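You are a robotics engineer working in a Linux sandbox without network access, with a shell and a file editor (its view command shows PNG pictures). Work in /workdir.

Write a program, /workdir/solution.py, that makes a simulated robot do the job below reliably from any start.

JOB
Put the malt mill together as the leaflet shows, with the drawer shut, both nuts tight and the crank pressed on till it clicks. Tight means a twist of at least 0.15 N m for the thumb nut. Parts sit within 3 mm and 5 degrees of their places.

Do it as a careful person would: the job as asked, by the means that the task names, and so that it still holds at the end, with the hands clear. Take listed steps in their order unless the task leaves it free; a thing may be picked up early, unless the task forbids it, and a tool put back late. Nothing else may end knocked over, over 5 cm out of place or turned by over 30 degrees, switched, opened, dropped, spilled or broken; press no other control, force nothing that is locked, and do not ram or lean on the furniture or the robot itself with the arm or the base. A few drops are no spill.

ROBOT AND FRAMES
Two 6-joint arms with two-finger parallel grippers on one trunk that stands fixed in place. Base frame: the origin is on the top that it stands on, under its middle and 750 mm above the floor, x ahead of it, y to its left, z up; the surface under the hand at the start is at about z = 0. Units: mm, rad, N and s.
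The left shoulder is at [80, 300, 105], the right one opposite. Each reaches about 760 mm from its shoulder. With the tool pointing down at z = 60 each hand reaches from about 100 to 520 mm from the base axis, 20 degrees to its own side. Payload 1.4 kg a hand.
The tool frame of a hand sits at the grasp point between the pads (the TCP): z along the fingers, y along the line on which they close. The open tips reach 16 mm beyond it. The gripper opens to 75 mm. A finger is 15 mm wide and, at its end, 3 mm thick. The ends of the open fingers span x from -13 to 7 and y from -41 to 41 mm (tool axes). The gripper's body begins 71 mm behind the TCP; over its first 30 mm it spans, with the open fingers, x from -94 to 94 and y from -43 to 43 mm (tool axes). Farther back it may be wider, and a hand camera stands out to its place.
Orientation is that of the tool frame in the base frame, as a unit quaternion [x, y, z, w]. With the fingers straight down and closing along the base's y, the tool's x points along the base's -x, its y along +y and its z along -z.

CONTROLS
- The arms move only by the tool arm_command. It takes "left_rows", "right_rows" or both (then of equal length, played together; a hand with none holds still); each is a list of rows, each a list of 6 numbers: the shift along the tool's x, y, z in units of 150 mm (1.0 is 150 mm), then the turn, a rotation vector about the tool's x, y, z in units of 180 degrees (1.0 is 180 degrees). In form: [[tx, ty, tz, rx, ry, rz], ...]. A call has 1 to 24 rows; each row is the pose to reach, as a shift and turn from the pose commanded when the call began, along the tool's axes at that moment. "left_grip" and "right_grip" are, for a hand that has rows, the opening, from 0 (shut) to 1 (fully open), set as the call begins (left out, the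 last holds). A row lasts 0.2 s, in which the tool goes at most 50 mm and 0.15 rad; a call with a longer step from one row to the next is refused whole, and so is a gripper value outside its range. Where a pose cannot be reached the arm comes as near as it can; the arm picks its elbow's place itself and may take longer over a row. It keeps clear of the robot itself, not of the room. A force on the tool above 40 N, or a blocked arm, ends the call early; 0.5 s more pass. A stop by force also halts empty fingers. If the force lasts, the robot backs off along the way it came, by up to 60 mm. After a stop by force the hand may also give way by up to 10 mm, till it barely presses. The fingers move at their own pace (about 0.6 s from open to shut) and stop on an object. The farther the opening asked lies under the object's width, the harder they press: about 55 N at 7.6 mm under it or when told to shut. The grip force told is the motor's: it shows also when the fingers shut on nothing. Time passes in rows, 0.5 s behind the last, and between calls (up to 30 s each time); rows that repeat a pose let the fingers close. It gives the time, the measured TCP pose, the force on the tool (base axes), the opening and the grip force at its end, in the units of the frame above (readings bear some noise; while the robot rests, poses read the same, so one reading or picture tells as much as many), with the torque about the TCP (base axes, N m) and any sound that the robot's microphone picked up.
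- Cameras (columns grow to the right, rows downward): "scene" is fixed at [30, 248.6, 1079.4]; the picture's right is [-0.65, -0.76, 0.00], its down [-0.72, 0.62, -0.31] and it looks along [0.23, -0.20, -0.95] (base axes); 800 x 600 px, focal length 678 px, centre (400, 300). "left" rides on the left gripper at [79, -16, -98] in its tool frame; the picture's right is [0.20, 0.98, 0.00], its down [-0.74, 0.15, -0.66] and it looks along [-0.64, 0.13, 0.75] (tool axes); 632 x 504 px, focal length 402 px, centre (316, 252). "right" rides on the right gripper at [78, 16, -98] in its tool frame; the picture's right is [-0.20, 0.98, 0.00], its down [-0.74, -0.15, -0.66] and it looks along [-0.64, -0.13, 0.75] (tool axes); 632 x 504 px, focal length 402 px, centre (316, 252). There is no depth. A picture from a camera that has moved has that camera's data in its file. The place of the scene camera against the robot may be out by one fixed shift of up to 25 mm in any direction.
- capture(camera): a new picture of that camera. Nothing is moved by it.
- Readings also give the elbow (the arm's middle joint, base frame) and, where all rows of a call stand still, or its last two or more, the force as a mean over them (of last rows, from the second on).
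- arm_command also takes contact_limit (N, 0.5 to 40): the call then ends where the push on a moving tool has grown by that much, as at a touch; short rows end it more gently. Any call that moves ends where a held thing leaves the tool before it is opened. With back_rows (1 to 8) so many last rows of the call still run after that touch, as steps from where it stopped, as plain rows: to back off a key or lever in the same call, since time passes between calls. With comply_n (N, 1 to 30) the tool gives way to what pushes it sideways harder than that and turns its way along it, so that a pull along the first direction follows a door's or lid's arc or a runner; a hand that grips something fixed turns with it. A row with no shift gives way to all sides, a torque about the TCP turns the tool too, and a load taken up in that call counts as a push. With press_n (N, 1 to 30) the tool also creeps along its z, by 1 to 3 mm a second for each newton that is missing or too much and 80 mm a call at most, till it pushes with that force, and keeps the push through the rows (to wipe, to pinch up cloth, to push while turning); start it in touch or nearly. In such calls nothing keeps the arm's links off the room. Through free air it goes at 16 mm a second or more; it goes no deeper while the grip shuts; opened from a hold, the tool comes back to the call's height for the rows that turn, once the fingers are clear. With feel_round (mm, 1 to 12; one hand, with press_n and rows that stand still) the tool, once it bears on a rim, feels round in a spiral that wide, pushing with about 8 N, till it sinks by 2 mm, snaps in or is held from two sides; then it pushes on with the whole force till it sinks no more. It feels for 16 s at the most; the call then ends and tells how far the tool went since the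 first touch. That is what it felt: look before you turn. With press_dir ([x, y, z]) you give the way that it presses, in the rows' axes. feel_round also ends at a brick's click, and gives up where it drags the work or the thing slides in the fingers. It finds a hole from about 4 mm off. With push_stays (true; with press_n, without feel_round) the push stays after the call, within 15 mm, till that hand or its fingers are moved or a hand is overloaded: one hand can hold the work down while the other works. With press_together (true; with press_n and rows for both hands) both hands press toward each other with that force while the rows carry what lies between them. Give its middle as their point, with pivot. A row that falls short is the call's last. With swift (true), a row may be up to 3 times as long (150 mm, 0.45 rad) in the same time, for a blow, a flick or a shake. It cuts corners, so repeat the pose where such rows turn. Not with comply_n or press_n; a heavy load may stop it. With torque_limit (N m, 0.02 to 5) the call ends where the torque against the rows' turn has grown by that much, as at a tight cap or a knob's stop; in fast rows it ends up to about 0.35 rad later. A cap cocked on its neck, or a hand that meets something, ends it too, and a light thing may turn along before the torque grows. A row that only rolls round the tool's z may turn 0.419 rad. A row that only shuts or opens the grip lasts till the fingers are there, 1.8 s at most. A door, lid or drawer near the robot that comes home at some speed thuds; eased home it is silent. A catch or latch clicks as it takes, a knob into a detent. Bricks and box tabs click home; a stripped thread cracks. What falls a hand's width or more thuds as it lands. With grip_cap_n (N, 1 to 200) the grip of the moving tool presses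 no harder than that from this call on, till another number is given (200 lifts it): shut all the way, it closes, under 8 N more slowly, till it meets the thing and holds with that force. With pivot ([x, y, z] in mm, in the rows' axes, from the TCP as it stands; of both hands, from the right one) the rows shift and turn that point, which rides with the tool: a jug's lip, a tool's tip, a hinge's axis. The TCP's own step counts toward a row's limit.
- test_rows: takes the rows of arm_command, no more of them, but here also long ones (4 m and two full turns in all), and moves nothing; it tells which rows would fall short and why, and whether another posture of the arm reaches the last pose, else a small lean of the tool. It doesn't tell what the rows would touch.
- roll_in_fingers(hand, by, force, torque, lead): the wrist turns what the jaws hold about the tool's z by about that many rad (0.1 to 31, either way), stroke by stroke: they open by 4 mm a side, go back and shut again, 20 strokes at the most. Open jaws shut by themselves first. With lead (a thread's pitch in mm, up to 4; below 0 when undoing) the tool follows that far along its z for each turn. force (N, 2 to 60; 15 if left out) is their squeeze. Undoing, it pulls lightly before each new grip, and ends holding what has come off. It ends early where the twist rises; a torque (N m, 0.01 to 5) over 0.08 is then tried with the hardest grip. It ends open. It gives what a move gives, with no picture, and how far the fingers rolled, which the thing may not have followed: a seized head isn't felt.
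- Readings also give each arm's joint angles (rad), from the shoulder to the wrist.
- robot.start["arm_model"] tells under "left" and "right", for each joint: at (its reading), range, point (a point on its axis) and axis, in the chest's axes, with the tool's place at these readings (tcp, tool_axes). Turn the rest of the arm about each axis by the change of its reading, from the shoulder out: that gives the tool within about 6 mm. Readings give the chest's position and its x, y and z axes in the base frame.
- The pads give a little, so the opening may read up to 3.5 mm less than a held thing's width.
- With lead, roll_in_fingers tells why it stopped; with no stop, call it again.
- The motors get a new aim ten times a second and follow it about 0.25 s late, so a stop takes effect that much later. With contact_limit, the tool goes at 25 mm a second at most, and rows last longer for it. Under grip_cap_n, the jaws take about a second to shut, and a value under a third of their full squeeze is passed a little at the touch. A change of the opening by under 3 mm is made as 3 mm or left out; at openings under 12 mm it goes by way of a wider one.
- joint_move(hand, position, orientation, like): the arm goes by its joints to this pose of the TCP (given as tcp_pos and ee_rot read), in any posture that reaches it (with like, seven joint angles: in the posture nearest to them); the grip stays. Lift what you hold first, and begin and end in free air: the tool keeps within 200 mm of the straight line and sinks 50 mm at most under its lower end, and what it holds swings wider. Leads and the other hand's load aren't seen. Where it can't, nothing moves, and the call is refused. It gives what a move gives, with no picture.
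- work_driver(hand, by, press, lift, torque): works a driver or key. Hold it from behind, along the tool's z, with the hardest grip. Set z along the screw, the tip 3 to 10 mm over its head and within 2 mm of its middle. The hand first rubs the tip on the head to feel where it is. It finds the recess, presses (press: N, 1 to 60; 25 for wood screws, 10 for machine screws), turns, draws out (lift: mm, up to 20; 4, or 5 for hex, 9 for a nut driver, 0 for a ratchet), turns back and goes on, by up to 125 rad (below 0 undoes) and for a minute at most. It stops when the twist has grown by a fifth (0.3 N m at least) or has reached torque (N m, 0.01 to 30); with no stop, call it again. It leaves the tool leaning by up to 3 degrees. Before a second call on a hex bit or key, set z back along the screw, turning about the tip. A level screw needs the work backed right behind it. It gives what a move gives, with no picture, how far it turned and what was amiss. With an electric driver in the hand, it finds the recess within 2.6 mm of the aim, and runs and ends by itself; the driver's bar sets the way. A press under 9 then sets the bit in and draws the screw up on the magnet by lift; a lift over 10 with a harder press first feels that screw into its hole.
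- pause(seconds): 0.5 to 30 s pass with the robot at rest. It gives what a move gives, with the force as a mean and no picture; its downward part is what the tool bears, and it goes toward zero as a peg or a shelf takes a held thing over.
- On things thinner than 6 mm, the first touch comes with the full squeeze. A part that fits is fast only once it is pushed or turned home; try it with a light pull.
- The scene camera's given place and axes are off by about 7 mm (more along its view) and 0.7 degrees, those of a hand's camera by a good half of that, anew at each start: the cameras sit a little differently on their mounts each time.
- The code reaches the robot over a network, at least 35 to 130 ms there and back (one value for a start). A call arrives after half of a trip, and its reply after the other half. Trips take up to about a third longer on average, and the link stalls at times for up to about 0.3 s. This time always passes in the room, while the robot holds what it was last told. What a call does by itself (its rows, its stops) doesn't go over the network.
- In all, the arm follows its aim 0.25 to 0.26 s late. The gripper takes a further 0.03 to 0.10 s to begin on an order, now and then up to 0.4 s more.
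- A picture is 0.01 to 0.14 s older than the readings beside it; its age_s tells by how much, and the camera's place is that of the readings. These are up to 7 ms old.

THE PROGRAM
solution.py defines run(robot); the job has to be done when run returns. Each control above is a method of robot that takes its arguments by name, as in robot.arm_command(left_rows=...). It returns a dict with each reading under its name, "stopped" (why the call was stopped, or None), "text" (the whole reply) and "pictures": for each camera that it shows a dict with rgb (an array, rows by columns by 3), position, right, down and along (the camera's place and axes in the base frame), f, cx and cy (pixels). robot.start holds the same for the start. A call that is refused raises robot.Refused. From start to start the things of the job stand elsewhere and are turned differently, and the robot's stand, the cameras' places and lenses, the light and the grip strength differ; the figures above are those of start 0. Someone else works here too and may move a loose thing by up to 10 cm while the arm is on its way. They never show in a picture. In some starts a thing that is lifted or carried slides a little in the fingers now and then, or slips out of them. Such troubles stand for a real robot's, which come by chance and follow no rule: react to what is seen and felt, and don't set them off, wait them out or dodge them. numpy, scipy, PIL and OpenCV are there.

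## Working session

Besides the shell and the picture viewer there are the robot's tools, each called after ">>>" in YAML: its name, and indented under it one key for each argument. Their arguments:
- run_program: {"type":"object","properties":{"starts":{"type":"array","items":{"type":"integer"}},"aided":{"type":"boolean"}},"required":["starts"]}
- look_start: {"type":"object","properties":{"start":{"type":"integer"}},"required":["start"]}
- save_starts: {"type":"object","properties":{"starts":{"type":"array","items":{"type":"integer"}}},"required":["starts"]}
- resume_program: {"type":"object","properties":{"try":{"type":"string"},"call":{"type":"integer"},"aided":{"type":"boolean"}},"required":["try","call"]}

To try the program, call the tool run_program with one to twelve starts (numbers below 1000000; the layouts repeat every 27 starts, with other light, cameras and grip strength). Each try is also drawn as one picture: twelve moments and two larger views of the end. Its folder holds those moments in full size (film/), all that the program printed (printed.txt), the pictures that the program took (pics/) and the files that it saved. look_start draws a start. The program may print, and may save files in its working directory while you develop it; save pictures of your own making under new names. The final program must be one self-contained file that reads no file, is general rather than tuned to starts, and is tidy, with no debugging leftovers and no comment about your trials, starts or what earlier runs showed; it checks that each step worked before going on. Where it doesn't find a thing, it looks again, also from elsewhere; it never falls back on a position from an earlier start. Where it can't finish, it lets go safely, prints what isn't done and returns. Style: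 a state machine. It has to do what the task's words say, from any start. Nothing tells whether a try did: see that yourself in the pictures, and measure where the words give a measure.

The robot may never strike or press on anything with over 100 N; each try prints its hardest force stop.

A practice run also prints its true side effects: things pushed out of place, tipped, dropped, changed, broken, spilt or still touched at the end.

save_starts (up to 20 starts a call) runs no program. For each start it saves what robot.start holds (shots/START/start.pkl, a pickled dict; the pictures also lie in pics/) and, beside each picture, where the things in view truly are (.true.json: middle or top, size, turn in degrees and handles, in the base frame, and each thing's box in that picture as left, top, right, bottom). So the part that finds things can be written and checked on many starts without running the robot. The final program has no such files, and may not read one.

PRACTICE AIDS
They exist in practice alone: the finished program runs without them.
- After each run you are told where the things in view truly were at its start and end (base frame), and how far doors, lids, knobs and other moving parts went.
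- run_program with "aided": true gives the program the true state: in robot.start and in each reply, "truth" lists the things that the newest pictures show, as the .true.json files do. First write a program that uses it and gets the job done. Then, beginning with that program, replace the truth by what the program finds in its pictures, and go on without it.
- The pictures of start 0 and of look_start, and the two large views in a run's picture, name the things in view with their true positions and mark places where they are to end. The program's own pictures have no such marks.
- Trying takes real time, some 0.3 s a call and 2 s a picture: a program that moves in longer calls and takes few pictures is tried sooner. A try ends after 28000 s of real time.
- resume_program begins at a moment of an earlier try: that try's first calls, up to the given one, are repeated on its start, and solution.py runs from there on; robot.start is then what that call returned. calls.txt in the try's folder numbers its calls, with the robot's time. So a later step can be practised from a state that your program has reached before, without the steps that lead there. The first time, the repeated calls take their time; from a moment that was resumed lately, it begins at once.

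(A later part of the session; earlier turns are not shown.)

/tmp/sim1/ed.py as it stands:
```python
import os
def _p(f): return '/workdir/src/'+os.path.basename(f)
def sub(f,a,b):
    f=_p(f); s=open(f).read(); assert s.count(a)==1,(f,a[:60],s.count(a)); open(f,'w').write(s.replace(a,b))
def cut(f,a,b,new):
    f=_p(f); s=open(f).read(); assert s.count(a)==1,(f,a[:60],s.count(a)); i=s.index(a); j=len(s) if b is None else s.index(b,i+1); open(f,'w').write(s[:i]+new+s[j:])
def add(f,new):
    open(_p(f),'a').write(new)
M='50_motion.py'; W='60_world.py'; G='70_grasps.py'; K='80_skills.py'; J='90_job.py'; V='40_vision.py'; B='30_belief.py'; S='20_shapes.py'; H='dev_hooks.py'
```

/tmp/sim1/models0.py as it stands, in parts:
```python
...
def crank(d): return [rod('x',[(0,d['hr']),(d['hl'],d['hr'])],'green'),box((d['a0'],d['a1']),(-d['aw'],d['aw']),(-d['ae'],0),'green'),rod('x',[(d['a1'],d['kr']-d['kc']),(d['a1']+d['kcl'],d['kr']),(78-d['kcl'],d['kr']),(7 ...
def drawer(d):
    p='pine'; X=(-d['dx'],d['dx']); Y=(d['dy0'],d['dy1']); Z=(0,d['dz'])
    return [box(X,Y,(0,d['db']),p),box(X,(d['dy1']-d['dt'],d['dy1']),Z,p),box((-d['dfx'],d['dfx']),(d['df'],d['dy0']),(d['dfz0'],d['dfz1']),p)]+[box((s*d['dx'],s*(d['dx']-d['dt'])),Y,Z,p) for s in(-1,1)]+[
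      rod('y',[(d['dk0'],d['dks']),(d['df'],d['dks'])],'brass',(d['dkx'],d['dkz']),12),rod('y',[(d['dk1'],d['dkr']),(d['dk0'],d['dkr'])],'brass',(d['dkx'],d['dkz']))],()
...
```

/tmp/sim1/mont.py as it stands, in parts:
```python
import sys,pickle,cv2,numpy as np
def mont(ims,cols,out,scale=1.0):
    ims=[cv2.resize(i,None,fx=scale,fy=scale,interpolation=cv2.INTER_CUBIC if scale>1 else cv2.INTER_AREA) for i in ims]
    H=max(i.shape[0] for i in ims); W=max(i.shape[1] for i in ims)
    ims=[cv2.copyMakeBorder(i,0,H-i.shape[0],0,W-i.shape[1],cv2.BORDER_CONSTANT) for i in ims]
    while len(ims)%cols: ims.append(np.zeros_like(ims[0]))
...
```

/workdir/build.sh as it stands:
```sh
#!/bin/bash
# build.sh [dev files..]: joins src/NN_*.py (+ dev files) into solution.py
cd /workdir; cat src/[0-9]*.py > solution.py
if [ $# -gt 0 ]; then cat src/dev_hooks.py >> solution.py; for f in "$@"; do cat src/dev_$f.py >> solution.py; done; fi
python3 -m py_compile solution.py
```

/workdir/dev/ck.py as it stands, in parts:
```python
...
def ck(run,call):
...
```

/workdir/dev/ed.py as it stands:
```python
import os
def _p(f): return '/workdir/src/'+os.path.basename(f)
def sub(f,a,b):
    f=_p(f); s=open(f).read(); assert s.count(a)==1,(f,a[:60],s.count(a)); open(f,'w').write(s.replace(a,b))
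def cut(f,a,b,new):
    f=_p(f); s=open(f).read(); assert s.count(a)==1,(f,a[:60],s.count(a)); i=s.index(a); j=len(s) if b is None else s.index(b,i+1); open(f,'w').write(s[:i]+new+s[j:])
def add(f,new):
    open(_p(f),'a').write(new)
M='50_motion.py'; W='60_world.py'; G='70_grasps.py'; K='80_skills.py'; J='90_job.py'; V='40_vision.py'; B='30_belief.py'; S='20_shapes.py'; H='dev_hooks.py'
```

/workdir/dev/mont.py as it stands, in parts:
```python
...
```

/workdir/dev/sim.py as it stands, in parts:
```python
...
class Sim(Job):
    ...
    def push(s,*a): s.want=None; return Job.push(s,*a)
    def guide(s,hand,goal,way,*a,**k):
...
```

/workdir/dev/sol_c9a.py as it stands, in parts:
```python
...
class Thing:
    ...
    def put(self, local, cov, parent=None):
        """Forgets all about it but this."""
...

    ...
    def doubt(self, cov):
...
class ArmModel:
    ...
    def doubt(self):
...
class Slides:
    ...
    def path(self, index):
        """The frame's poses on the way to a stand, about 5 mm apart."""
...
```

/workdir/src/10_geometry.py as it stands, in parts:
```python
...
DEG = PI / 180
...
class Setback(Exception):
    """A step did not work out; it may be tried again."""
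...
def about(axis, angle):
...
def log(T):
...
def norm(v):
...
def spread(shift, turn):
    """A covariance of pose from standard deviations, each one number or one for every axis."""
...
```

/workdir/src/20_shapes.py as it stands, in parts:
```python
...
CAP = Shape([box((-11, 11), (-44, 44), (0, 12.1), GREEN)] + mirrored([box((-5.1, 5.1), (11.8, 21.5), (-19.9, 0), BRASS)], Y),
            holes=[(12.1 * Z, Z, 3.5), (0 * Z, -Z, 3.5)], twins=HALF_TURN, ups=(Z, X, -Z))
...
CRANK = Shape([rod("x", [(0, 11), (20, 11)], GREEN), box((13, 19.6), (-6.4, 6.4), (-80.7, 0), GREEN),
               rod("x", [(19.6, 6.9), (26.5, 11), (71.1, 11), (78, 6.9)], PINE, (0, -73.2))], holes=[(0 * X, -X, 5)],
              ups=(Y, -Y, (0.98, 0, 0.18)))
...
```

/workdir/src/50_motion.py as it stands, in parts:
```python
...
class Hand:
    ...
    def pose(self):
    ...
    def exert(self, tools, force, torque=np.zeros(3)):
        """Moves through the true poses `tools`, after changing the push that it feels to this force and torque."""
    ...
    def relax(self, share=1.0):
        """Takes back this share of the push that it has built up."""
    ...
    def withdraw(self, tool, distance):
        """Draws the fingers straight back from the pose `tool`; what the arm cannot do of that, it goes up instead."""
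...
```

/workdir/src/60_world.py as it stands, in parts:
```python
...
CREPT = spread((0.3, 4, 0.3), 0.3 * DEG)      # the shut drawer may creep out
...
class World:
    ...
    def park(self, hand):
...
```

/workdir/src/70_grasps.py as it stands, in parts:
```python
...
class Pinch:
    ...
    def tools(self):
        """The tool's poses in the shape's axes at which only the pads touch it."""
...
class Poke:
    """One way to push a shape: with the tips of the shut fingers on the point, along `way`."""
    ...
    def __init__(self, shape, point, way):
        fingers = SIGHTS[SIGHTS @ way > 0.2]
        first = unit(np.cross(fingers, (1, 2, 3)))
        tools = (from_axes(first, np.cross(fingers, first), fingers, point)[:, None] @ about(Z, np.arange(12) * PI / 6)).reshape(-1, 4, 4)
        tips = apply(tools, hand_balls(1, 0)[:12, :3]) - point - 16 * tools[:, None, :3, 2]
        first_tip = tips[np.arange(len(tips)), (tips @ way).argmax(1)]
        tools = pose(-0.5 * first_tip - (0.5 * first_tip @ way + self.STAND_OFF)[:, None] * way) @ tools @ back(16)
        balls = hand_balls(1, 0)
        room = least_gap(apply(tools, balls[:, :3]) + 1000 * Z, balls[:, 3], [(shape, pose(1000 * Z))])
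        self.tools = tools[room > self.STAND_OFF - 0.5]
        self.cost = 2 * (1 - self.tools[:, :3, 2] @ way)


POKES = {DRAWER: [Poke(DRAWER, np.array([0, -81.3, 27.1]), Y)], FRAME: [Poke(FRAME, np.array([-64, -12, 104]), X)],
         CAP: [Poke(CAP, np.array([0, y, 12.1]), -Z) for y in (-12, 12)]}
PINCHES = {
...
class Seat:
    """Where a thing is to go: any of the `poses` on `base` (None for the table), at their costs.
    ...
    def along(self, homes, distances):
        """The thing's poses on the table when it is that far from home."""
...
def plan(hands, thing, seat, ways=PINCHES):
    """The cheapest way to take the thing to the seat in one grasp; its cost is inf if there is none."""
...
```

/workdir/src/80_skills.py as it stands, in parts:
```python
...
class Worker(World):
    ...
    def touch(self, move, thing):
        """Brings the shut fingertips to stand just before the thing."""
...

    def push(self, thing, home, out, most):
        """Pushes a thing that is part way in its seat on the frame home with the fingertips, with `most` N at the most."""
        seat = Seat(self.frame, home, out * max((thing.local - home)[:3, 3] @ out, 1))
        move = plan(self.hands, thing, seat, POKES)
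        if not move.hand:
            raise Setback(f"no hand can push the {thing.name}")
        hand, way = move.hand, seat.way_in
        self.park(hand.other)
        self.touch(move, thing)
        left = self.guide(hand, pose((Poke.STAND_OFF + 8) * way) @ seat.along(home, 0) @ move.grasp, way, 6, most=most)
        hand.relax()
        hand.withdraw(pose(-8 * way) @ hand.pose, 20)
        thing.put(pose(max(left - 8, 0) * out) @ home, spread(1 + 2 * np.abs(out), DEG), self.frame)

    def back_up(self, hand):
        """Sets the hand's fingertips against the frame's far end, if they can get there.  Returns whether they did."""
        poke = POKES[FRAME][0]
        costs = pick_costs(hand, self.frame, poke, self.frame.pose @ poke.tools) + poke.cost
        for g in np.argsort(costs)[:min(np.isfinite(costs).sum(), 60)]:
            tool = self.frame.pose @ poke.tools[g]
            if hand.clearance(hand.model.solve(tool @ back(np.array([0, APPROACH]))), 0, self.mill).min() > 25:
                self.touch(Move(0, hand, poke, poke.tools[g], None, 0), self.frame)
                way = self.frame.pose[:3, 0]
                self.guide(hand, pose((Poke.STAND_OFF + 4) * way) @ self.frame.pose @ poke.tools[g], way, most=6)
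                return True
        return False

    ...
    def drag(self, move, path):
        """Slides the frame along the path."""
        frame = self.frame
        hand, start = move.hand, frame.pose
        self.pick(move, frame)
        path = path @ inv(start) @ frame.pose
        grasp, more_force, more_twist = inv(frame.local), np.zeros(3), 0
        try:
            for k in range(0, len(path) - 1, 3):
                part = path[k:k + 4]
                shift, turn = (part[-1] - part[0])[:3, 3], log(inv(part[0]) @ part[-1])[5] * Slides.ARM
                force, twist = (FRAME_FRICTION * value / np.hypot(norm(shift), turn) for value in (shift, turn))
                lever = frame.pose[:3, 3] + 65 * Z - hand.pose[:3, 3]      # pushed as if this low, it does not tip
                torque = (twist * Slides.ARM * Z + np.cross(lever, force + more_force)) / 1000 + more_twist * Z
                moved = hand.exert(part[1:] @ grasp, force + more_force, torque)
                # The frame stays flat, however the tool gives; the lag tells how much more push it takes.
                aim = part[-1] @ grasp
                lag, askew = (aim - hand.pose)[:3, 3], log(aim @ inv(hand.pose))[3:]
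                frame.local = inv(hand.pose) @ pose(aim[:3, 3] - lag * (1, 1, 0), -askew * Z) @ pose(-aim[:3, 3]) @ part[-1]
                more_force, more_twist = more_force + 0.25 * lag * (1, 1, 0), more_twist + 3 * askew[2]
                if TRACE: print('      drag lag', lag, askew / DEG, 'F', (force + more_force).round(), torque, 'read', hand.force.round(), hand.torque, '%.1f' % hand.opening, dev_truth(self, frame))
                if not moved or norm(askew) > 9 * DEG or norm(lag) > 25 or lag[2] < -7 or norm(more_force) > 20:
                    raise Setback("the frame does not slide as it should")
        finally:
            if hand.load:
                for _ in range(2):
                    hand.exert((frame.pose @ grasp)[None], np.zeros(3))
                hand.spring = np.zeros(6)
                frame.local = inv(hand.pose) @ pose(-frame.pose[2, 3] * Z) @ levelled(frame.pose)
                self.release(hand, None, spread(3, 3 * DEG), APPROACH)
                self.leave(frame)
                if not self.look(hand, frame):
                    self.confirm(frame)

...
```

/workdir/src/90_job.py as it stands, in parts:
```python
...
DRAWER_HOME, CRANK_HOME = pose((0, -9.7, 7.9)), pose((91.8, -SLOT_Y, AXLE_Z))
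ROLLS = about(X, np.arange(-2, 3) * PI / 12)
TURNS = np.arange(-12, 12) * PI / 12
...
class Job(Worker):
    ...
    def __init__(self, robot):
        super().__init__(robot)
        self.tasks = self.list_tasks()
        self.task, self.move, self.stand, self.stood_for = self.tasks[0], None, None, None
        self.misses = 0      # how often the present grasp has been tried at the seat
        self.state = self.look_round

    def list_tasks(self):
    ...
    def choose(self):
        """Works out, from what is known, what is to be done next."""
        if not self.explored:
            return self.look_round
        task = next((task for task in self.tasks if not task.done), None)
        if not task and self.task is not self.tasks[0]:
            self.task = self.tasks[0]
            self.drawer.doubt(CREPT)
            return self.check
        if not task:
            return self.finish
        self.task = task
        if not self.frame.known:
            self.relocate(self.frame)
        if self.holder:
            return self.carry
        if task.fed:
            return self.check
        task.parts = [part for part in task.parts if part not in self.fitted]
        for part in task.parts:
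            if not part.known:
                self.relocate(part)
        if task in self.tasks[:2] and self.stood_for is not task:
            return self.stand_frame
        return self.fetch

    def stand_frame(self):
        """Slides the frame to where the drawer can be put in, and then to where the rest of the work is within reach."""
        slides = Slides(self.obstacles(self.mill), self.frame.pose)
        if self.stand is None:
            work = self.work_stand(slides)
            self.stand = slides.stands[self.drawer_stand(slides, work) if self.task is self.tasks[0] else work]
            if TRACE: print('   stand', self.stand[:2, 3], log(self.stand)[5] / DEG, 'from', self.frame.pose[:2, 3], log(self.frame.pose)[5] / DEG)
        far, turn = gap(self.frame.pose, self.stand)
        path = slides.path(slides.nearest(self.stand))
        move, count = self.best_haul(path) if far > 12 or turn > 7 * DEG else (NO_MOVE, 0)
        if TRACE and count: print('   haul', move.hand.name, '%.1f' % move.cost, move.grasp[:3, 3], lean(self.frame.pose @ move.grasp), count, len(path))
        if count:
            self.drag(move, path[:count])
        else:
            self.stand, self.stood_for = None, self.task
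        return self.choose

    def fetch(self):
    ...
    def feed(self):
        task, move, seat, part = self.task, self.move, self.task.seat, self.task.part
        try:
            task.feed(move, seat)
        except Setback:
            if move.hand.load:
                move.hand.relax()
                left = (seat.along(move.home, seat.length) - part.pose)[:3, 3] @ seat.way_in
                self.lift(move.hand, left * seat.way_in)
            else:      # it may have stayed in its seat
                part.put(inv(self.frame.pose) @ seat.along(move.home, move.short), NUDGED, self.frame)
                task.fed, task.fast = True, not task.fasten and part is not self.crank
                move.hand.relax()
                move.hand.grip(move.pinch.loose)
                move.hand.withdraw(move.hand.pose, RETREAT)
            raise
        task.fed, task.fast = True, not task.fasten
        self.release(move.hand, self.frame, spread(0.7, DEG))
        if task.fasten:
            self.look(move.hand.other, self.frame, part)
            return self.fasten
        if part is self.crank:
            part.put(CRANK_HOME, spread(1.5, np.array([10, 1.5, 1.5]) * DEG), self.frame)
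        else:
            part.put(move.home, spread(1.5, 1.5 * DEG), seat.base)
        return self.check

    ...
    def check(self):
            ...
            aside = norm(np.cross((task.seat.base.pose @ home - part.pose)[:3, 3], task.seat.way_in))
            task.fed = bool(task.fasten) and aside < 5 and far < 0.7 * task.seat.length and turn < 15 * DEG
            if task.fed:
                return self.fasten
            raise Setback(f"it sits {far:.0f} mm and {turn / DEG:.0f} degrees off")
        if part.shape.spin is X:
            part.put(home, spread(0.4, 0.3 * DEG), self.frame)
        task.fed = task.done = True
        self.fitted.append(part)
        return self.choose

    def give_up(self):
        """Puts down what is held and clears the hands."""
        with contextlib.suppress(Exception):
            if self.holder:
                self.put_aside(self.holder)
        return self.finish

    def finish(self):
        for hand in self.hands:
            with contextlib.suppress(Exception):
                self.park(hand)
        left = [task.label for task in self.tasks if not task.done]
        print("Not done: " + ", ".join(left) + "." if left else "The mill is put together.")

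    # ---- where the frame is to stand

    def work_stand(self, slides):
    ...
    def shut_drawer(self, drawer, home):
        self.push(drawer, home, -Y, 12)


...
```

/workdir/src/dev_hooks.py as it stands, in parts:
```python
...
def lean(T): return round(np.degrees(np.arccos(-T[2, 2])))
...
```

```bash
cd /workdir; awk '/CK fetch the lid/,/the lid: it/' runs/054_start98/log.txt | cut -c1-150 | head -40; echo; awk '/CK fetch a thumb nut call 414/,/CK feed a thumb/' runs/054_start97/log.txt | cut -c1-150 | head -20;  echo; awk '/CK fetch a bearing cap call 454/,/CK feed a b/' runs/054_start102/log.txt | cut -c1-150 | head -20; for s in 90 94 97 98 102; do grep "find\|ends" runs/054_start$s/log.txt | cut -c9-60 | tr '\n' ';' | sed 's/  */ /g' | cut -c1-900; echo; done
```

```text
== CK fetch the lid call 697 t 1158 real 1622
   fetch lid 2.2 left [ 7.1 -0.  30.8] lean 52 0.0
    see 709 l lid q 0.63 a 226 slack 4.2 [-2.4 -0.9  0.3 -0.5  0.3  0.3] 
    see 712 l frame q 0.00 a 0 slack 2.5 [ 0. -0.  0.  0.  0.  0.] BAD
    see 715 r lid q 0.44 a 203 slack 8.5 [ 2.4 -2.7 -0.5  0.9 -0.6  0.2] 
    see 718 l frame q 0.00 a 0 slack 2.8 [0. 0. 0. 0. 0. 0.] BAD
    see 718 l hopper q 0.66 a 50 slack 2.7 [-1.4  2.5 -0.4  0.2 -0.   0. ] 
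== CK feed the lid call 723 t 1194 real 1664
      left 4.6 off [ 0.1 -2.1 -0. ] 1.2 lag [-0.7  2.6 -4.3] F [-3.  3. -3.]
    see 730 r lid q 0.35 a 236 slack 1.9 [ 0.8 -0.1 -0.   0.1 -0.8 -0.2] 
    see 731 l frame q 0.00 a 0 slack 1.7 [0. 0. 0. 0. 0. 0.] BAD
    see 731 l lid q 0.62 a 235 slack 7.0 [-3.7  0.3 -0.  -0.2 -1.2  0.1] 
    caught [-5.3  3.3  3.3  1.  -0.5 -0.3]
      left 2.7 off [ 0.4 -1.4 -0. ] 0.7 lag [-0.9  1.5 -3.1] F [ 0.  2. -1.]
    see 740 l frame q 0.00 a 0 slack 3.9 [0. 0. 0. 0. 0. 0.] BAD
    see 740 l lid q 0.45 a 261 slack 5.1 [-0.3 -0.3  2.9  0.2 -3.6 -0.1] 
    see 741 r lid q 0.46 a 216 slack 2.5 [ 2.7 -4.1 -0.4 -0.   0.1  0.4] 
    sag 741 [ 0.9 -0.6  0.3 -1.7  0.3  2.4]
    travel off 742 right 8 mm 3.1 [ 1.  -0.8  0.6 -1.9 -0.1  2.8] [-14.3 -25.8  83.1  71.6  90.    0. ]
    see 745 l frame q 0.53 a 93 slack 3.1 [-2.7  2.8 -1.5  0.2  0.1  0. ] 
    see 745 l lid q 0.46 a 270 slack 11.2 [ 2.1  4.4  1.  -0.2  0.1  0.6] 
    see 750 r lid q 0.32 a 227 slack 3.5 [ 1.7 -0.5  0.   0.6 -0.3 -0.1] 
    see 754 l frame q 0.51 a 145 slack 3.2 [-2.5  3.4 -0.7  0.1  0.2  0. ] 
   check 5 6 [ 4.9  0.7  3.6  0.1 -3.9  0.9]
the lid: it sits 6 mm and 4 degrees off
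== CK fetch the lid call 758 t 1260 real 1737
   fetch lid 1.5 right [ 0.   3.  29.3] lean 38 0.0
    see 771 r frame q 0.00 a 0 slack 2.2 [ 0. -0.  0.  0.  0.  0.] BAD
    see 771 r hopper q 0.50 a 12 slack 2.0 [ 0.7  0.   0.2  0.  -0.  -0. ] BAD
    see 773 l frame q 0.54 a 112 slack 2.8 [-2.3  1.7 -1.2  0.2  0.1  0.1] 
    see 773 l lid q 0.30 a 173 slack 1.9 [ 0.3 -0.5  0.6  0.   0.1 -0.1] 
    see 775 l lid q 0.29 a 176 slack 1.5 [-0.1 -0.  -0.3  0.1  0.1  0. ] 
    see 776 r frame q 0.00 a 0 slack 1.5 [ 0. -0.  0.  0.  0.  0.] BAD
    see 776 r hopper q 0.32 a 13 slack 1.4 [ 1.3 -0.1  0.  -0.1 -0.1 -0. ] 
== CK feed the lid call 780 t 1285 real 1767
      left -0.3 off [-0.1 -0.4  0. ] 0.3 lag [0.4 0.3 0.4] F [1. 1. 0.]
    see 790 r frame q 0.00 a 0 slack 2.1 [-0. -0.  0.  0.  0.  0.] BAD
   check 1 2 [-0.7  0.7 -0.6  0.  -0.3 -0.2]
    see 792 r frame q 0.00 a 0 slack 1.4 [0. 0. 0. 0. 0. 0.] BAD
    see 792 r drawer q 0.00 a 0 slack 4.4 [-0.  0.  0.  0.  0.  0.] BAD

== CK fetch a thumb nut call 414 t 651 real 789
   fetch nut 1 2.2 right [-5.3  1.4 11.9] lean 30 4.5
    see 418 r roller board q 0.30 a 257 slack 2.5 [1.3 0.2 0.6 0.1 0.1 0. ] 
    see 418 r nut 2 q 0.55 a 12 slack 3.7 [0.2 0.8 0.6 1.9 1.8 0. ] 
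    see 418 r nut 1 q 0.04 a 69 slack 3.7 [ 0.3 -1.2  0.7  1.5  4.5  0. ] BAD
    see 422 r nut 1 q 0.01 a 74 slack 4.1 [ 0.5  0.7  0.3  1.   0.1 -0. ] BAD
    see 426 l nut 1 q 0.71 a 62 slack 21.6 [-31.8 -44.6   0.5  -2.9   0.4  -0.1] 
a thumb nut: the nut 1 is not where it was
== CK fetch a thumb nut call 427 t 683 real 820
   fetch nut 1 2.2 right [-1.4 -5.3 11.9] lean 28 4.5
    see 432 r roller board q 0.40 a 176 slack 3.9 [-0.6 -0.2 -0.   0.1  0.3  0.2] 
    see 432 r nut 1 q 0.65 a 63 slack 5.0 [-2.2 -1.4 -1.4  0.2  0.   0. ] 
    see 444 l frame q 0.53 a 127 slack 3.4 [-2.2 -0.7 -1.2  0.1  0.2 -0.1] 
    see 444 l nut 1 q 0.31 a 27 slack 1.8 [ 0.2 -0.7 -0.   0.1 -0.1  0. ] 
    see 446 l nut 1 q 0.29 a 28 slack 1.7 [ 0.1 -0.  -0.2  0.1 -0.1  0. ] BAD
== CK feed a thumb nut call 450 t 722 real 868

== CK fetch a bearing cap call 454 t 650 real 805
   fetch cap 2 8.0 right [ 0. 30. -7.] lean 8 stopover
    see 459 r cap 2 q 0.60 a 185 slack 4.1 [-0.9  0.6 -0.3  0.1 -4.1 -0.3] 
a bearing cap: the cap 2 has to be taken another way
== CK fetch a bearing cap call 461 t 679 real 840
   fetch cap 2 9.5 left [  0.  -18.5  -5.3] lean 38 stopover
    see 473 l cap 2 q 0.33 a 153 slack 3.2 [ 1.3  0.7 -0.8 -0.7  0.1  0.4] 
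   regrasp inf stopover inf passing 7.1 [ 370.  -460.    19.9] [0. 0. 1.]
    see 477 r cap 2 q 0.57 a 119 slack 2.7 [ 0.  -0.4 -3.2  0.   0.5 -0.6] 
    sag 486 [-0.4 -0.1  0.5 -1.7 -0.6  1. ]
== CK feed a bearing cap call 500 t 766 real 951
leaflet [0.18, 0.17, 0.17] [746. -51. 130.] [ 0. -0.;drawer [0.53, 0.35, 0.35] [261. 269. 34.] [ 0. -0. ;lid [0.46, 0.45, 0.45] [484. 338. 34.] [-0. -0. 1.;hopper [0.6, 0.6, 0.49] [440. 184. 79.] [ 0. -0. 1;roller board [0.39, 0.24, 0.17] [ 342. -260. 17.] ;hopper board [0.43, 0.39, 0.39] [359. 260. 8.] [-0;drive roller [0.59, 0.59, 0.59] [ 258. -261. 30.] ;short roller [0.56, 0.55, 0.55] [ 264. -325. 31.] ;[0.06, 0.05, 0.02, 0.53];crank [0.59, 0.59, 0.59] [ 441. -323. 20.] [0. 1. ;cap 1 [0.71, 0.71, 0.71] [ 340. -153. 24.] [0. 0. ;cap 2 [0.69, 0.69, 0.69] [ 464. -167. 24.] [-0. -0;nut 1 [0.63, 0.63, 0.63] [ 233. -217. 15.] [0. 0. ;nut 2 [0.62, 0.61, 0.61] [ 268. -165. 15.] [ 0. -0;

leaflet [0.37, 0.19, 0.19] [650. 159. 129.] [-0. -0.;drawer [0.56, 0.32, 0.22] [263. 365. 34.] [0. 0. 1.;lid [0.58, 0.58, 0.58] [478. 504. 26.] [-0. -0.2 ;hopper [0.6, 0.6, 0.49] [440. 262. 79.] [-0. 0. 1;roller board [0.31, 0.22, 0.18] [ 359. -229. 18.] ;hopper board [0.42, 0.41, 0.38] [360. 338. 5.] [0.;drive roller [0.61, 0.61, 0.61] [ 274. -221. 29.] ;short roller [0.59, 0.59, 0.58] [ 274. -286. 30.] ;[0.05, 0.05, 0.48, 0.02];crank [0.6, 0.6, 0.6] [ 451. -299. 19.] [-0. 1. -;cap 1 [0.7, 0.7, 0.7] [ 450. -154. 27.] [-0. 0. ;cap 2 [0.65, 0.65, 0.65] [376. -99. 16.] [0. 0. 1.];nut 1 [0.61, 0.61, 0.61] [ 348. -153. 14.] [ 0. -0;nut 2 [0.38, 0.38, 0.38] [448. -94. 10.] [ 1. -0.2;

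leaflet [0.31, 0.3, 0.29] [640. 39. 139.] [-0. -0. ;drawer [0.54, 0.36, 0.34] [264. 255. 33.] [-0. 0. ;lid [0.49, 0.49, 0.48] [493. 366. 31.] [0.2 0.1 1. ;hopper [0.6, 0.59, 0.49] [434. 183. 78.] [ 0. -0. ;roller board [0.35, 0.25, 0.24] [ 344. -284. 17.] ;hopper board [0.44, 0.41, 0.4] [355. 261. 5.] [0. ;drive roller [0.53, 0.53, 0.53] [ 254. -329. 29.] ;short roller [0.52, 0.51, 0.51] [ 262. -265. 28.] ;[0.49, 0.06, 0.03, 0.07];crank [0.56, 0.56, 0.56] [ 428. -362. 19.] [0. 1. ;cap 1 [0.67, 0.67, 0.66] [ 397. -193. 24.] [-0. 0;cap 2 [0.63, 0.63, 0.6] [ 437. -274. 28.] [-0. -0.;nut 1 [0.6, 0.59, 0.59] [ 286. -180. 15.] [-0. 0.;nut 2 [0.4, 0.4, 0.4] [ 236. -135. 10.] [ 1. -0. -;cap 2 [0.74, 0.74, 0.74] [ 424. -247. 25.] [-0. -0;

leaflet [0.32, 0.26, 0.2] [810. 242. 126.] [ 0. -0.;drawer [0.4, 0.24, 0.17] [186. 165. 34.] [-0. -0. ;lid [0.47, 0.46, 0.46] [385. 237. 32.] [ 0. -0. 1.;hopper [0.56, 0.56, 0.47] [349. 62. 79.] [-0. -0. ;roller board [0.35, 0.22, 0.22] [ 294. -378. 17.] ;hopper board [0.51, 0.5, 0.5] [271. 139. 8.] [-0. ;drive roller [0.55, 0.55, 0.54] [ 208. -369. 30.] ;short roller [0.53, 0.53, 0.53] [ 209. -434. 31.] ;[0.06, 0.03, 0.52, 0.05];crank [0.51, 0.51, 0.51] [ 385. -445. 19.] [0. 1. ;cap 1 [0.68, 0.68, 0.67] [ 383. -355. 28.] [-0. 0;cap 2 [0.61, 0.61, 0.61] [ 413. -286. 25.] [-0.1 -;nut 1 [0.63, 0.63, 0.63] [ 295. -356. 14.] [-0. -0;nut 2 [0.58, 0.58, 0.58] [ 152. -495. 15.] [ 0. -;

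leaflet [0.46, 0.33, 0.26] [640. -47. 131.] [-0. -0.;drawer [0.53, 0.31, 0.17] [271. 252. 34.] [0. 0. 1.;lid [0.45, 0.44, 0.41] [483. 388. 32.] [-0.2 -0.1 ;hopper [0.55, 0.54, 0.47] [437. 217. 78.] [-0. 0. ;roller board [0.37, 0.24, 0.24] [ 356. -273. 18.] ;hopper board [0.4, 0.4, 0.38] [352. 287. 4.] [-0. ;drive roller [0.57, 0.57, 0.57] [ 269. -266. 30.] ;short roller [0.46, 0.46, 0.36] [ 268. -332. 32.] ;[0.04, 0.16, 0.03, 0.46];crank [0.5, 0.5, 0.5] [ 445. -344. 20.] [-0. 1. ;cap 1 [0.65, 0.65, 0.64] [ 444. -254. 27.] [ 0. -0;cap 2 [0.51, 0.51, 0.51] [ 473. -137. 20.] [-0. ;nut 1 [0.59, 0.59, 0.58] [ 284. -209. 15.] [-0. ;nut 2 [0.52, 0.52, 0.52] [ 245. -142. 7.] [-0. ;
```

```bash
cd /workdir/dev; export OMP_NUM_THREADS=1 OPENBLAS_NUM_THREADS=1; cat > e110.py <<'E'
from ed import *
# drawer looked at again after the slide
sub(J,'''        if not task and self.task is not self.tasks[0]:
            self.task = self.tasks[0]
            self.drawer.doubt(CREPT)
            return self.check
        if not task:
            return self.finish
''','''        if not task:
            return self.finish if self.task is self.tasks[0] else self.check_drawer
''')
sub(J,'''            self.drag(move, path[:count])
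        else:
            self.stand, self.stood_for = None, self.task
        return self.choose
''','''            self.drag(move, path[:count])
            return self.choose
        self.stand, self.stood_for = None, self.task
        return self.check_drawer if self.drawer in self.fitted else self.choose
''')
sub(J,'''        self.fitted.append(part)
        return self.choose
''','''        self.fitted.append(part)
        return self.hang_crank if part is self.crank else self.choose

    def check_drawer(self):
        """The shut drawer may creep out when the frame is slid or jolted."""
        self.task = self.tasks[0]
        self.drawer.doubt(CREPT)
        return self.check

    def hang_crank(self):
        """Friction ends the crank's swing early; a fingertip takes it on till it hangs plumb."""
        roll = log(self.crank.local)[3]
        if abs(roll) < 3 * DEG or self.swings >= 3:
            return self.choose
        self.swings += 1
        self.push(self.crank, CRANK_HOME, np.sign(roll) * Y)
        self.crank.doubt(SWUNG / 4)
        return self.check
''')
sub(J,'''        self.misses = 0      # how often the present grasp has been tried at the seat
''','''        self.misses = 0      # how often the present grasp has been tried at the seat
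        self.swings = 0      # how often the crank's handle has been pushed
''')
sub(J,"part.put(CRANK_HOME, spread(1.5, np.array([10, 1.5, 1.5]) * DEG), self.frame)","part.put(CRANK_HOME, SWUNG, self.frame)")
sub(J,'''ROLLS = about(''','''SWUNG = spread(1.5, np.array([10, 1.5, 1.5]) * DEG)      # the doubt about a crank that has been let go
ROLLS = about(''')
sub(J,"self.push(drawer, home, -Y, 12)","self.push(drawer, home, -Y, beyond=8)")
cut(K,"    def push(self, thing, home, out, most):","    def back_up(",'''    def push(self, thing, home, out, beyond=0):
        """Pushes a thing on the frame gently home from the side `out` with the fingertips, which aim `beyond` that."""
        seat = Seat(self.frame, home, out * max((thing.local - home)[:3, 3] @ out, 1))
        move = plan(self.hands, thing, seat, {thing.shape: [poke for poke in POKES[thing.shape] if poke.way @ out < 0]})
        if not move.hand:
            raise Setback(f"no hand can push the {thing.name}")
        hand, way = move.hand, seat.way_in
        self.park(hand.other)
        self.touch(move, thing)
        left = self.guide(hand, pose((Poke.STAND_OFF + beyond) * way) @ seat.along(home, 0) @ move.grasp, way, 6, most=12)
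        hand.relax()
        hand.withdraw(pose(-8 * way) @ hand.pose, 20)
        thing.put(pose(max(left - beyond, 0) * out) @ home, spread(1 + 2 * np.abs(out), DEG), self.frame)

''')
sub(G,"        self.tools = tools[room > self.STAND_OFF - 0.5]","        self.way, self.tools = way, tools[room > self.STAND_OFF - 0.5]")
sub(G,"CAP: [Poke(CAP, np.array([0, y, 12.1]), -Z) for y in (-12, 12)]}","CRANK: [Poke(CRANK, np.array([60, 11 * side, -73.2]), -side * Y) for side in (-1, 1)]}")
# drag: make up the lag at the end
sub(K,'''            for k in range(0, len(path) - 1, 3):
                part = path[k:k + 4]
''','''            for k in range(0, len(path) + 8, 3):
                part, to_come = path[min(k, len(path) - 2):k + 4], path[min(k + 1, len(path) - 1):k + 4]
''')
sub(K,"moved = hand.exert(part[1:] @ grasp,","moved = hand.exert(to_come @ grasp,")
sub(K,'''                    raise Setback("the frame does not slide as it should")
''','''                    raise Setback("the frame does not slide as it should")
                if k + 4 >= len(path) and norm(lag) < 5:
                    break
''')
E
python3 e110.py; cd ..; ./build.sh 0; cd dev; cat > t_hc.py <<'E'
from cs import *
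for run,c in (('054_start90',697),('054_start94',676),('054_start98',639),('054_start97',787),('054_start102',864)):
    w=ck(run,c)
    for out in (Y,-Y):
        t0=time.time(); m=plan(w.hands,w.crank,Seat(w.frame,CRANK_HOME,out),{CRANK:[p for p in POKES[CRANK] if p.way@out<0]})
        print(run,out,'%.1f'%m.cost,m.hand and (m.hand.name,S.lean(w.crank.pose@m.grasp),m.grasp[:3,2],m.grasp[:3,3]),'%.1f'%(time.time()-t0))
E
python3 t_hc.py
```

```text
054_start90 [0. 1. 0.] 2.6 ('left', 27, array([ 0.1, -0.5, -0.8]), array([ 57.8,  30.1, -61.2])) 0.1
054_start90 [-0. -1. -0.] 2.1 ('right', 44, array([ 0.1,  0.6, -0.8]), array([ 57.4, -30.9, -62.4])) 0.2
054_start94 [0. 1. 0.] 2.4 ('left', 39, array([ 0.2, -0.7, -0.7]), array([ 55.4,  31.5, -64. ])) 0.1
054_start94 [-0. -1. -0.] 2.2 ('right', 45, array([ 0.1,  0.6, -0.8]), array([ 57.4, -30.9, -62.4])) 0.2
054_start98 [0. 1. 0.] inf None 0.0
054_start98 [-0. -1. -0.] 2.0 ('right', 35, array([-0. ,  0.5, -0.9]), array([ 59.5, -29.6, -60.6])) 0.2
054_start97 [0. 1. 0.] 2.8 ('left', 41, array([ 0.2, -0.7, -0.7]), array([ 55.4,  31.5, -64. ])) 0.1
054_start97 [-0. -1. -0.] 2.0 ('right', 43, array([ 0.1,  0.6, -0.8]), array([ 57.4, -30.9, -62.4])) 0.2
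054_start102 [0. 1. 0.] 2.9 ('left', 41, array([ 0.2, -0.7, -0.7]), array([ 55.4,  31.5, -64. ])) 0.1
054_start102 [-0. -1. -0.] 2.1 ('right', 43, array([ 0.1,  0.6, -0.8]), array([ 57.4, -30.9, -62.4])) 0.2
```

```bash
cd /workdir; cat src/10_geometry.py src/30_belief.py
```

```text
"""Put the malt mill together as its leaflet shows.

The hand cameras find the parts by matching solid models to their pictures.  One Kalman filter
holds the poses of all things together with the errors of the arms and cameras, so every picture
also calibrates the robot.  A state machine (at the end of the file) takes the leaflet's steps in
their order and checks each one before it goes on.  Units: mm, rad, N.
"""
import collections
import contextlib
import functools
import itertools

import cv2
import numpy as np
from scipy.sparse import coo_matrix
from scipy.sparse.csgraph import dijkstra
from scipy.spatial import ConvexHull, cKDTree
from scipy.spatial.transform import Rotation

PI = np.pi
DEG = PI / 180
X, Y, Z = np.eye(3)
RANDOM = np.random.default_rng(0)


class Setback(Exception):
    """A step did not work out; it may be tried again."""


class Slip(Setback):
    """What was held has left the fingers."""


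class NoWay(Setback):
    """No way was found for a move, so it was not begun."""


# ------------------------------------------------------------------------------------- geometry
# Poses are 4 x 4 matrices, small changes of pose are (shift, rotation vector) in the pose's own
# axes.  Most functions also take stacks of them.

def pose(shift=(0, 0, 0), turn=(0, 0, 0)):
    shift, turn = np.broadcast_arrays(np.asarray(shift, float), np.asarray(turn, float))
    T = np.zeros(shift.shape[:-1] + (4, 4))
    T[..., :3, :3] = Rotation.from_rotvec(turn.reshape(-1, 3).copy()).as_matrix().reshape(T[..., :3, :3].shape)
    T[..., :3, 3], T[..., 3, 3] = shift, 1
    return T


def about(axis, angle):
    return pose(turn=np.multiply.outer(angle, axis))


def back(distance):
    """A step backward along a tool's fingers."""
    return pose(np.multiply.outer(distance, -Z))


def from_axes(x, y, z, origin=(0, 0, 0)):
    columns = np.stack(np.broadcast_arrays(x, y, z, origin), -1).astype(float)
    return np.concatenate([columns, np.broadcast_to([0, 0, 0, 1], columns.shape[:-2] + (1, 4))], -2)


def exp(change):
    return pose(change[..., :3], change[..., 3:])


def log(T):
    turn = Rotation.from_matrix(T[..., :3, :3].reshape(-1, 3, 3)).as_rotvec()
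    return np.concatenate([T[..., :3, 3], turn.reshape(T.shape[:-2] + (3,))], -1)


def inv(T):
    out = np.zeros_like(T)
    out[..., :3, :3] = np.swapaxes(T[..., :3, :3], -1, -2)
    out[..., :3, 3:] = -out[..., :3, :3] @ T[..., :3, 3:]
    out[..., 3, 3] = 1
    return out


def apply(T, points):
    if np.ndim(points) == 1:
        return T[..., :3, :3] @ points + T[..., :3, 3]
    return points @ np.swapaxes(T[..., :3, :3], -1, -2) + T[..., None, :3, 3]


def adjoint(T):
    """Carries a small change of pose from T's axes into those that T is given in."""
    R = T[:3, :3]
    return np.block([[R, np.cross(T[:3, 3], R.T).T], [np.zeros((3, 3)), R]])


def norm(v):
    return np.linalg.norm(v, axis=-1)


def unit(v):
    return v / np.maximum(norm(v), 1e-9)[..., None]


def gap(A, B):
    """The distance and the angle between two poses."""
    change = log(inv(A) @ B)
    return norm(change[..., :3]), norm(change[..., 3:])


def between(A, B, shares):
    return A @ exp(np.multiply.outer(shares, log(inv(A) @ B)))


def levelled(T, axis=Z):
    """T, tipped the shortest way till its own `axis` points up."""
    up = T[:3, :3] @ axis
    tip = unit(np.cross(up, Z)) * np.arccos(np.clip(up[2], -1, 1))
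    return pose(T[:3, 3], tip) @ pose(-T[:3, 3]) @ T


def spread(shift, turn):
    """A covariance of pose from standard deviations, each one number or one for every axis."""
    return np.diag(np.r_[np.ones(3) * shift, np.ones(3) * turn] ** 2)


# ----------------------------------------------------------------------------------- kinematics

SIDES = {"left": 1, "right": -1}
JOINT_LOW = np.array([-2.583, -1.536, 0.035, -1.536, 0.035, -2.059])
JOINT_HIGH = np.array([3.019, 2.059, 3.054, 1.536, 3.107, 2.059])
JOINT_ZERO = np.array([0, 0, 0, 0, PI / 2, 0])
LINK_ENDS = np.array([(60, 300, 105), (20, 0, 0), (0, 0, 264), (-60, 0, 245), (0, 0, 74), (0, 0, 0)])
LINK_WEIGHTS = [(1, (0, 0, 132), 13.7), (2, (-50, 0, 125), 9.8), (3, (-10, 0, 50), 4.4),
                (4, (0, 0, 10), 3.9), (5, (10, 0, 70), 6.9)]
JOINT_STIFFNESS = np.array([320, 380, 340, 20, 13, 10])
WRIST_TO_TOOL = pose((44, 0, 166.3))


def joint_axes(side):
    return np.array([-side * Z, Y, Y, Y, -side * X, -side * Z])


def links(side, q):
    """The poses of an ideal arm's six links and, last, of its tool."""
    steps = pose(LINK_ENDS * (1, side, 1), (q - JOINT_ZERO)[..., None] * joint_axes(side))
    chain = list(itertools.accumulate(np.moveaxis(steps, -3, 0), np.matmul))
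    return chain + [chain[-1] @ WRIST_TO_TOOL]


def joints_for(side, T):
    """The joint angles that put an ideal arm's tool at T; nan where it is too far."""
    wrist = (T @ inv(WRIST_TO_TOOL))[..., :3, 3] - LINK_ENDS[0] * (1, side, 1)
    yaw = np.arctan2(wrist[..., 1], wrist[..., 0])
    M = about(Z, -yaw) @ T
    pitch = (np.arctan2(M[..., 0, 2], M[..., 2, 2]) + 1) % (2 * PI) - 1
    out = norm(wrist[..., :2]) - LINK_ENDS[1, 0] - LINK_ENDS[4, 2] * np.sin(pitch)
    up = wrist[..., 2] - LINK_ENDS[4, 2] * np.cos(pitch)
    upper, fore = norm(LINK_ENDS[2]), norm(LINK_ENDS[3])
    with np.errstate(invalid="ignore"):
        bend = np.arccos((out ** 2 + up ** 2 - upper ** 2 - fore ** 2) / (2 * upper * fore))
    shoulder = np.arctan2(out, up) - np.arctan2(fore * np.sin(bend), upper + fore * np.cos(bend))
    elbow = bend + np.arctan2(-LINK_ENDS[3, 0], LINK_ENDS[3, 2])
    return np.stack([-side * yaw, shoulder, elbow, pitch - shoulder - elbow,
                     PI / 2 + side * np.arcsin(np.clip(M[..., 1, 2], -1, 1)),
                     -side * np.arctan2(M[..., 1, 0], M[..., 1, 1])], -1)


def joint_room(q):
    """How far the tightest joint is from its end."""
    return np.nan_to_num(np.minimum(q - JOINT_LOW, JOINT_HIGH - q).min(-1), nan=-1)


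def sprung(side, q, force, torque):
    """How far the soft joints must be aimed beyond q for the TCP to push with this force and torque (N m)."""
    chain = links(side, q)
    return np.stack([T[..., :3, :3] @ axis * (np.cross((chain[-1] - T)[..., :3, 3], force) / 1000 + torque)
                     for T, axis in zip(chain, joint_axes(side))], -2).sum(-1) / JOINT_STIFFNESS


def gravity_torques(side, q, burden):
    """What the arm's own weight, and `burden` N at the TCP, put on each joint, in N m."""
    chain, torques = links(side, q), np.zeros(np.shape(q))
    weight, moment = burden, burden * chain[-1][..., :3, 3]
    for k, middle, newtons in reversed(LINK_WEIGHTS):
        weight, moment = weight + newtons, moment + newtons * apply(chain[k], np.array(middle))
        lever, axis = moment - weight * chain[k][..., :3, 3], chain[k][..., :3, :3] @ joint_axes(side)[k]
        torques[..., k] = (axis[..., 1] * lever[..., 0] - axis[..., 0] * lever[..., 1]) / 1000
    return torques


# --------------------------------------------------------------------------------------- belief

class Belief:
    """A Kalman filter over the errors of all that is estimated; each item owns a slice of it."""

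    def __init__(self):
        self.items, self.P = [], np.zeros((0, 0))

    def add(self, item, cov):
        item.belief, item.at = self, slice(len(self.P), len(self.P) + len(cov))
        self.items.append(item)
        self.P = np.pad(self.P, (0, len(cov)))
        self.P[item.at, item.at] = cov

    def cov(self, J):
        return J @ self.P @ J.T

    def learn(self, J, information, pull):
        """Takes in a measurement of J @ error, given as information matrix and vector."""
        PJ = self.P @ J.T
        gain = PJ @ np.linalg.inv(np.eye(len(J)) + information @ J @ PJ)
        self.P -= gain @ information @ PJ.T
        self.P = (self.P + self.P.T) / 2
        change = gain @ pull
        for item in self.items:
            item.correct(change[item.at])

    def restate(self, at, J, noise=0):
        """The error in slice `at` becomes J @ error, plus fresh noise."""
        self.P[at] = J @ self.P
        self.P[:, at] = self.P @ J.T
        self.P[at, at] += noise


class Thing:
    """A rigid thing with a pose on its parent: an arm's tool, another thing, or None for the table."""

    def __init__(self, belief, name, shape, parent=None, local=None, cov=np.zeros((6, 6))):
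        self.name, self.shape, self.parent, self.local = name, shape, parent, local
        self.last_pose = None
        self.denied = False       # the last picture spoke against its pose
        self.confirmed = False    # it was missed from near by, but then made out from afar
        belief.add(self, cov)

    @property
    def known(self):
        return self.local is not None and (not isinstance(self.parent, Thing) or self.parent.known)

    @property
    def pose(self):
        return self.parent.pose @ self.local if self.parent else self.local

    @property
    def middle(self):
        return apply(self.pose, self.shape.middle)

    def rides_on(self, other):
        return self is other or self.parent is other or isinstance(self.parent, Thing) and self.parent.rides_on(other)

    def correct(self, change):
        if self.local is not None:
            self.local = self.local @ exp(change)

    def jacobian(self):
        J = np.eye(len(self.belief.P))[self.at]
        return J + adjoint(inv(self.local)) @ self.parent.jacobian() if self.parent else J

    def seen_from(self, other):
        """This thing's pose in the other's axes, and how that depends on the filter's errors."""
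        T = inv(other.pose) @ self.pose
        return T, self.jacobian() - adjoint(inv(T)) @ other.jacobian()

    def attach(self, parent, noise=0):
        """From now on it moves with `parent`."""
        local, J = self.seen_from(parent) if parent else (self.pose, self.jacobian())
        self.parent, self.local = parent, local
        self.belief.restate(self.at, J, noise)

    def put(self, local, cov, parent=None):
        """Forgets all about it but this."""
        self.parent, self.local = parent, local
        self.belief.restate(self.at, np.zeros((6, len(self.belief.P))), cov)

    def lose(self):
        if self.known:
            self.last_pose = self.pose
        self.put(None, 0)

    @contextlib.contextmanager
    def supposed(self, local):
        """For planning: lets it be somewhere else for a while."""
        actual, self.local = self.local, local
        try:
            yield
        finally:
            self.local = actual

    def relabel(self, turn):
        """Gives the thing, which has not moved, axes that are turned by `turn`."""
        self.local = self.local @ turn
        self.belief.restate(self.at, adjoint(inv(turn)) @ np.eye(len(self.belief.P))[self.at])

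    def doubt(self, cov):
        self.belief.P[self.at, self.at] += cov


class ArmModel:
    """Where an arm's tool truly is, given its joint readings.

    Its errors: joint offsets (6), give of joints 2 to 5 under weight (4), the foot's shift and tilt
    (5), a small rest (6) that holds only near the present posture, and the gears' play (6), which
    changes with every move.
    """
    GIVE = np.array([0.08, 0.2, 0.3, 0.9]) * DEG
    DOUBT = np.r_[np.array([1, 1, 1.5, 3, 3, 3]) * DEG, np.array([0.06, 0.12, 0.3, 0.5]) * DEG, 10, 10, 5, 0.7 * DEG, 0.7 * DEG]
    REST = np.array([0.7, 0.7, 0.7, 0.2 * DEG, 0.2 * DEG, 0.2 * DEG, *np.array([0.11, 0.03, 0.03, 0.06, 0.12, 0.12]) * DEG])

    def __init__(self, belief, side, q):
        self.side, self.q, self.burden = side, q, 0
        self.errors = np.r_[np.zeros(6), self.GIVE, np.zeros(17)]
        belief.add(self, np.diag(np.r_[self.DOUBT, self.REST] ** 2))

    def correct(self, change):
        self.errors = self.errors + change

    def doubt(self):
        foot = slice(self.at.start + 10, self.at.start + 13)
        self.belief.P[foot, foot] += np.diag([2.0, 2.0, 1.5]) ** 2

    def set_joints(self, q):
        keep = np.exp(-norm(q - self.q) / np.repeat([0.8, 0.02], 6))
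        rest = slice(self.at.stop - 12, self.at.stop)
        self.belief.restate(rest, keep[:, None] * np.eye(len(self.belief.P))[rest], np.diag(self.REST ** 2 * (1 - keep ** 2)))
        self.errors[15:] *= keep
        self.q = q

    def _foot(self):
        pivot = LINK_ENDS[0] * (1, self.side, 1)
        return pose(pivot + self.errors[10:13], np.r_[self.errors[13:15], 0]) @ pose(-pivot)

    def _bend(self, q):
        return self.errors[:6] + self.errors[21:] + np.r_[0, self.errors[6:10], 0] * gravity_torques(self.side, q, self.burden)

    def links(self, q):
        foot = self._foot()
        chain = [foot @ T for T in links(self.side, q + self._bend(q))]
        return chain[:-1] + [chain[-1] @ exp(self.errors[15:21])]

    def tool(self, q):
        return self.links(q)[-1]

    @property
    def pose(self):
        return self.tool(self.q)

    def solve(self, T):
        """The joint readings at which the tool is truly at T."""
        q = joints_for(self.side, inv(self._foot()) @ T @ exp(-self.errors[15:21]))
        return q - self._bend(np.nan_to_num(q) - self.errors[:6])

    def jacobian(self):
        chain = self.links(self.q)
        in_tool = [adjoint(inv(chain[-1]) @ T) for T in chain[:6] + [pose(chain[0][:3, 3])]]
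        joints = np.array([A[:, 3:] @ axis for A, axis in zip(in_tool, joint_axes(self.side))]).T
        J = np.zeros((6, len(self.belief.P)))
        J[:, self.at] = np.hstack([joints, (joints * gravity_torques(self.side, self.q, self.burden))[:, 1:5], in_tool[6][:, :5], np.eye(6), joints])
        return J
```

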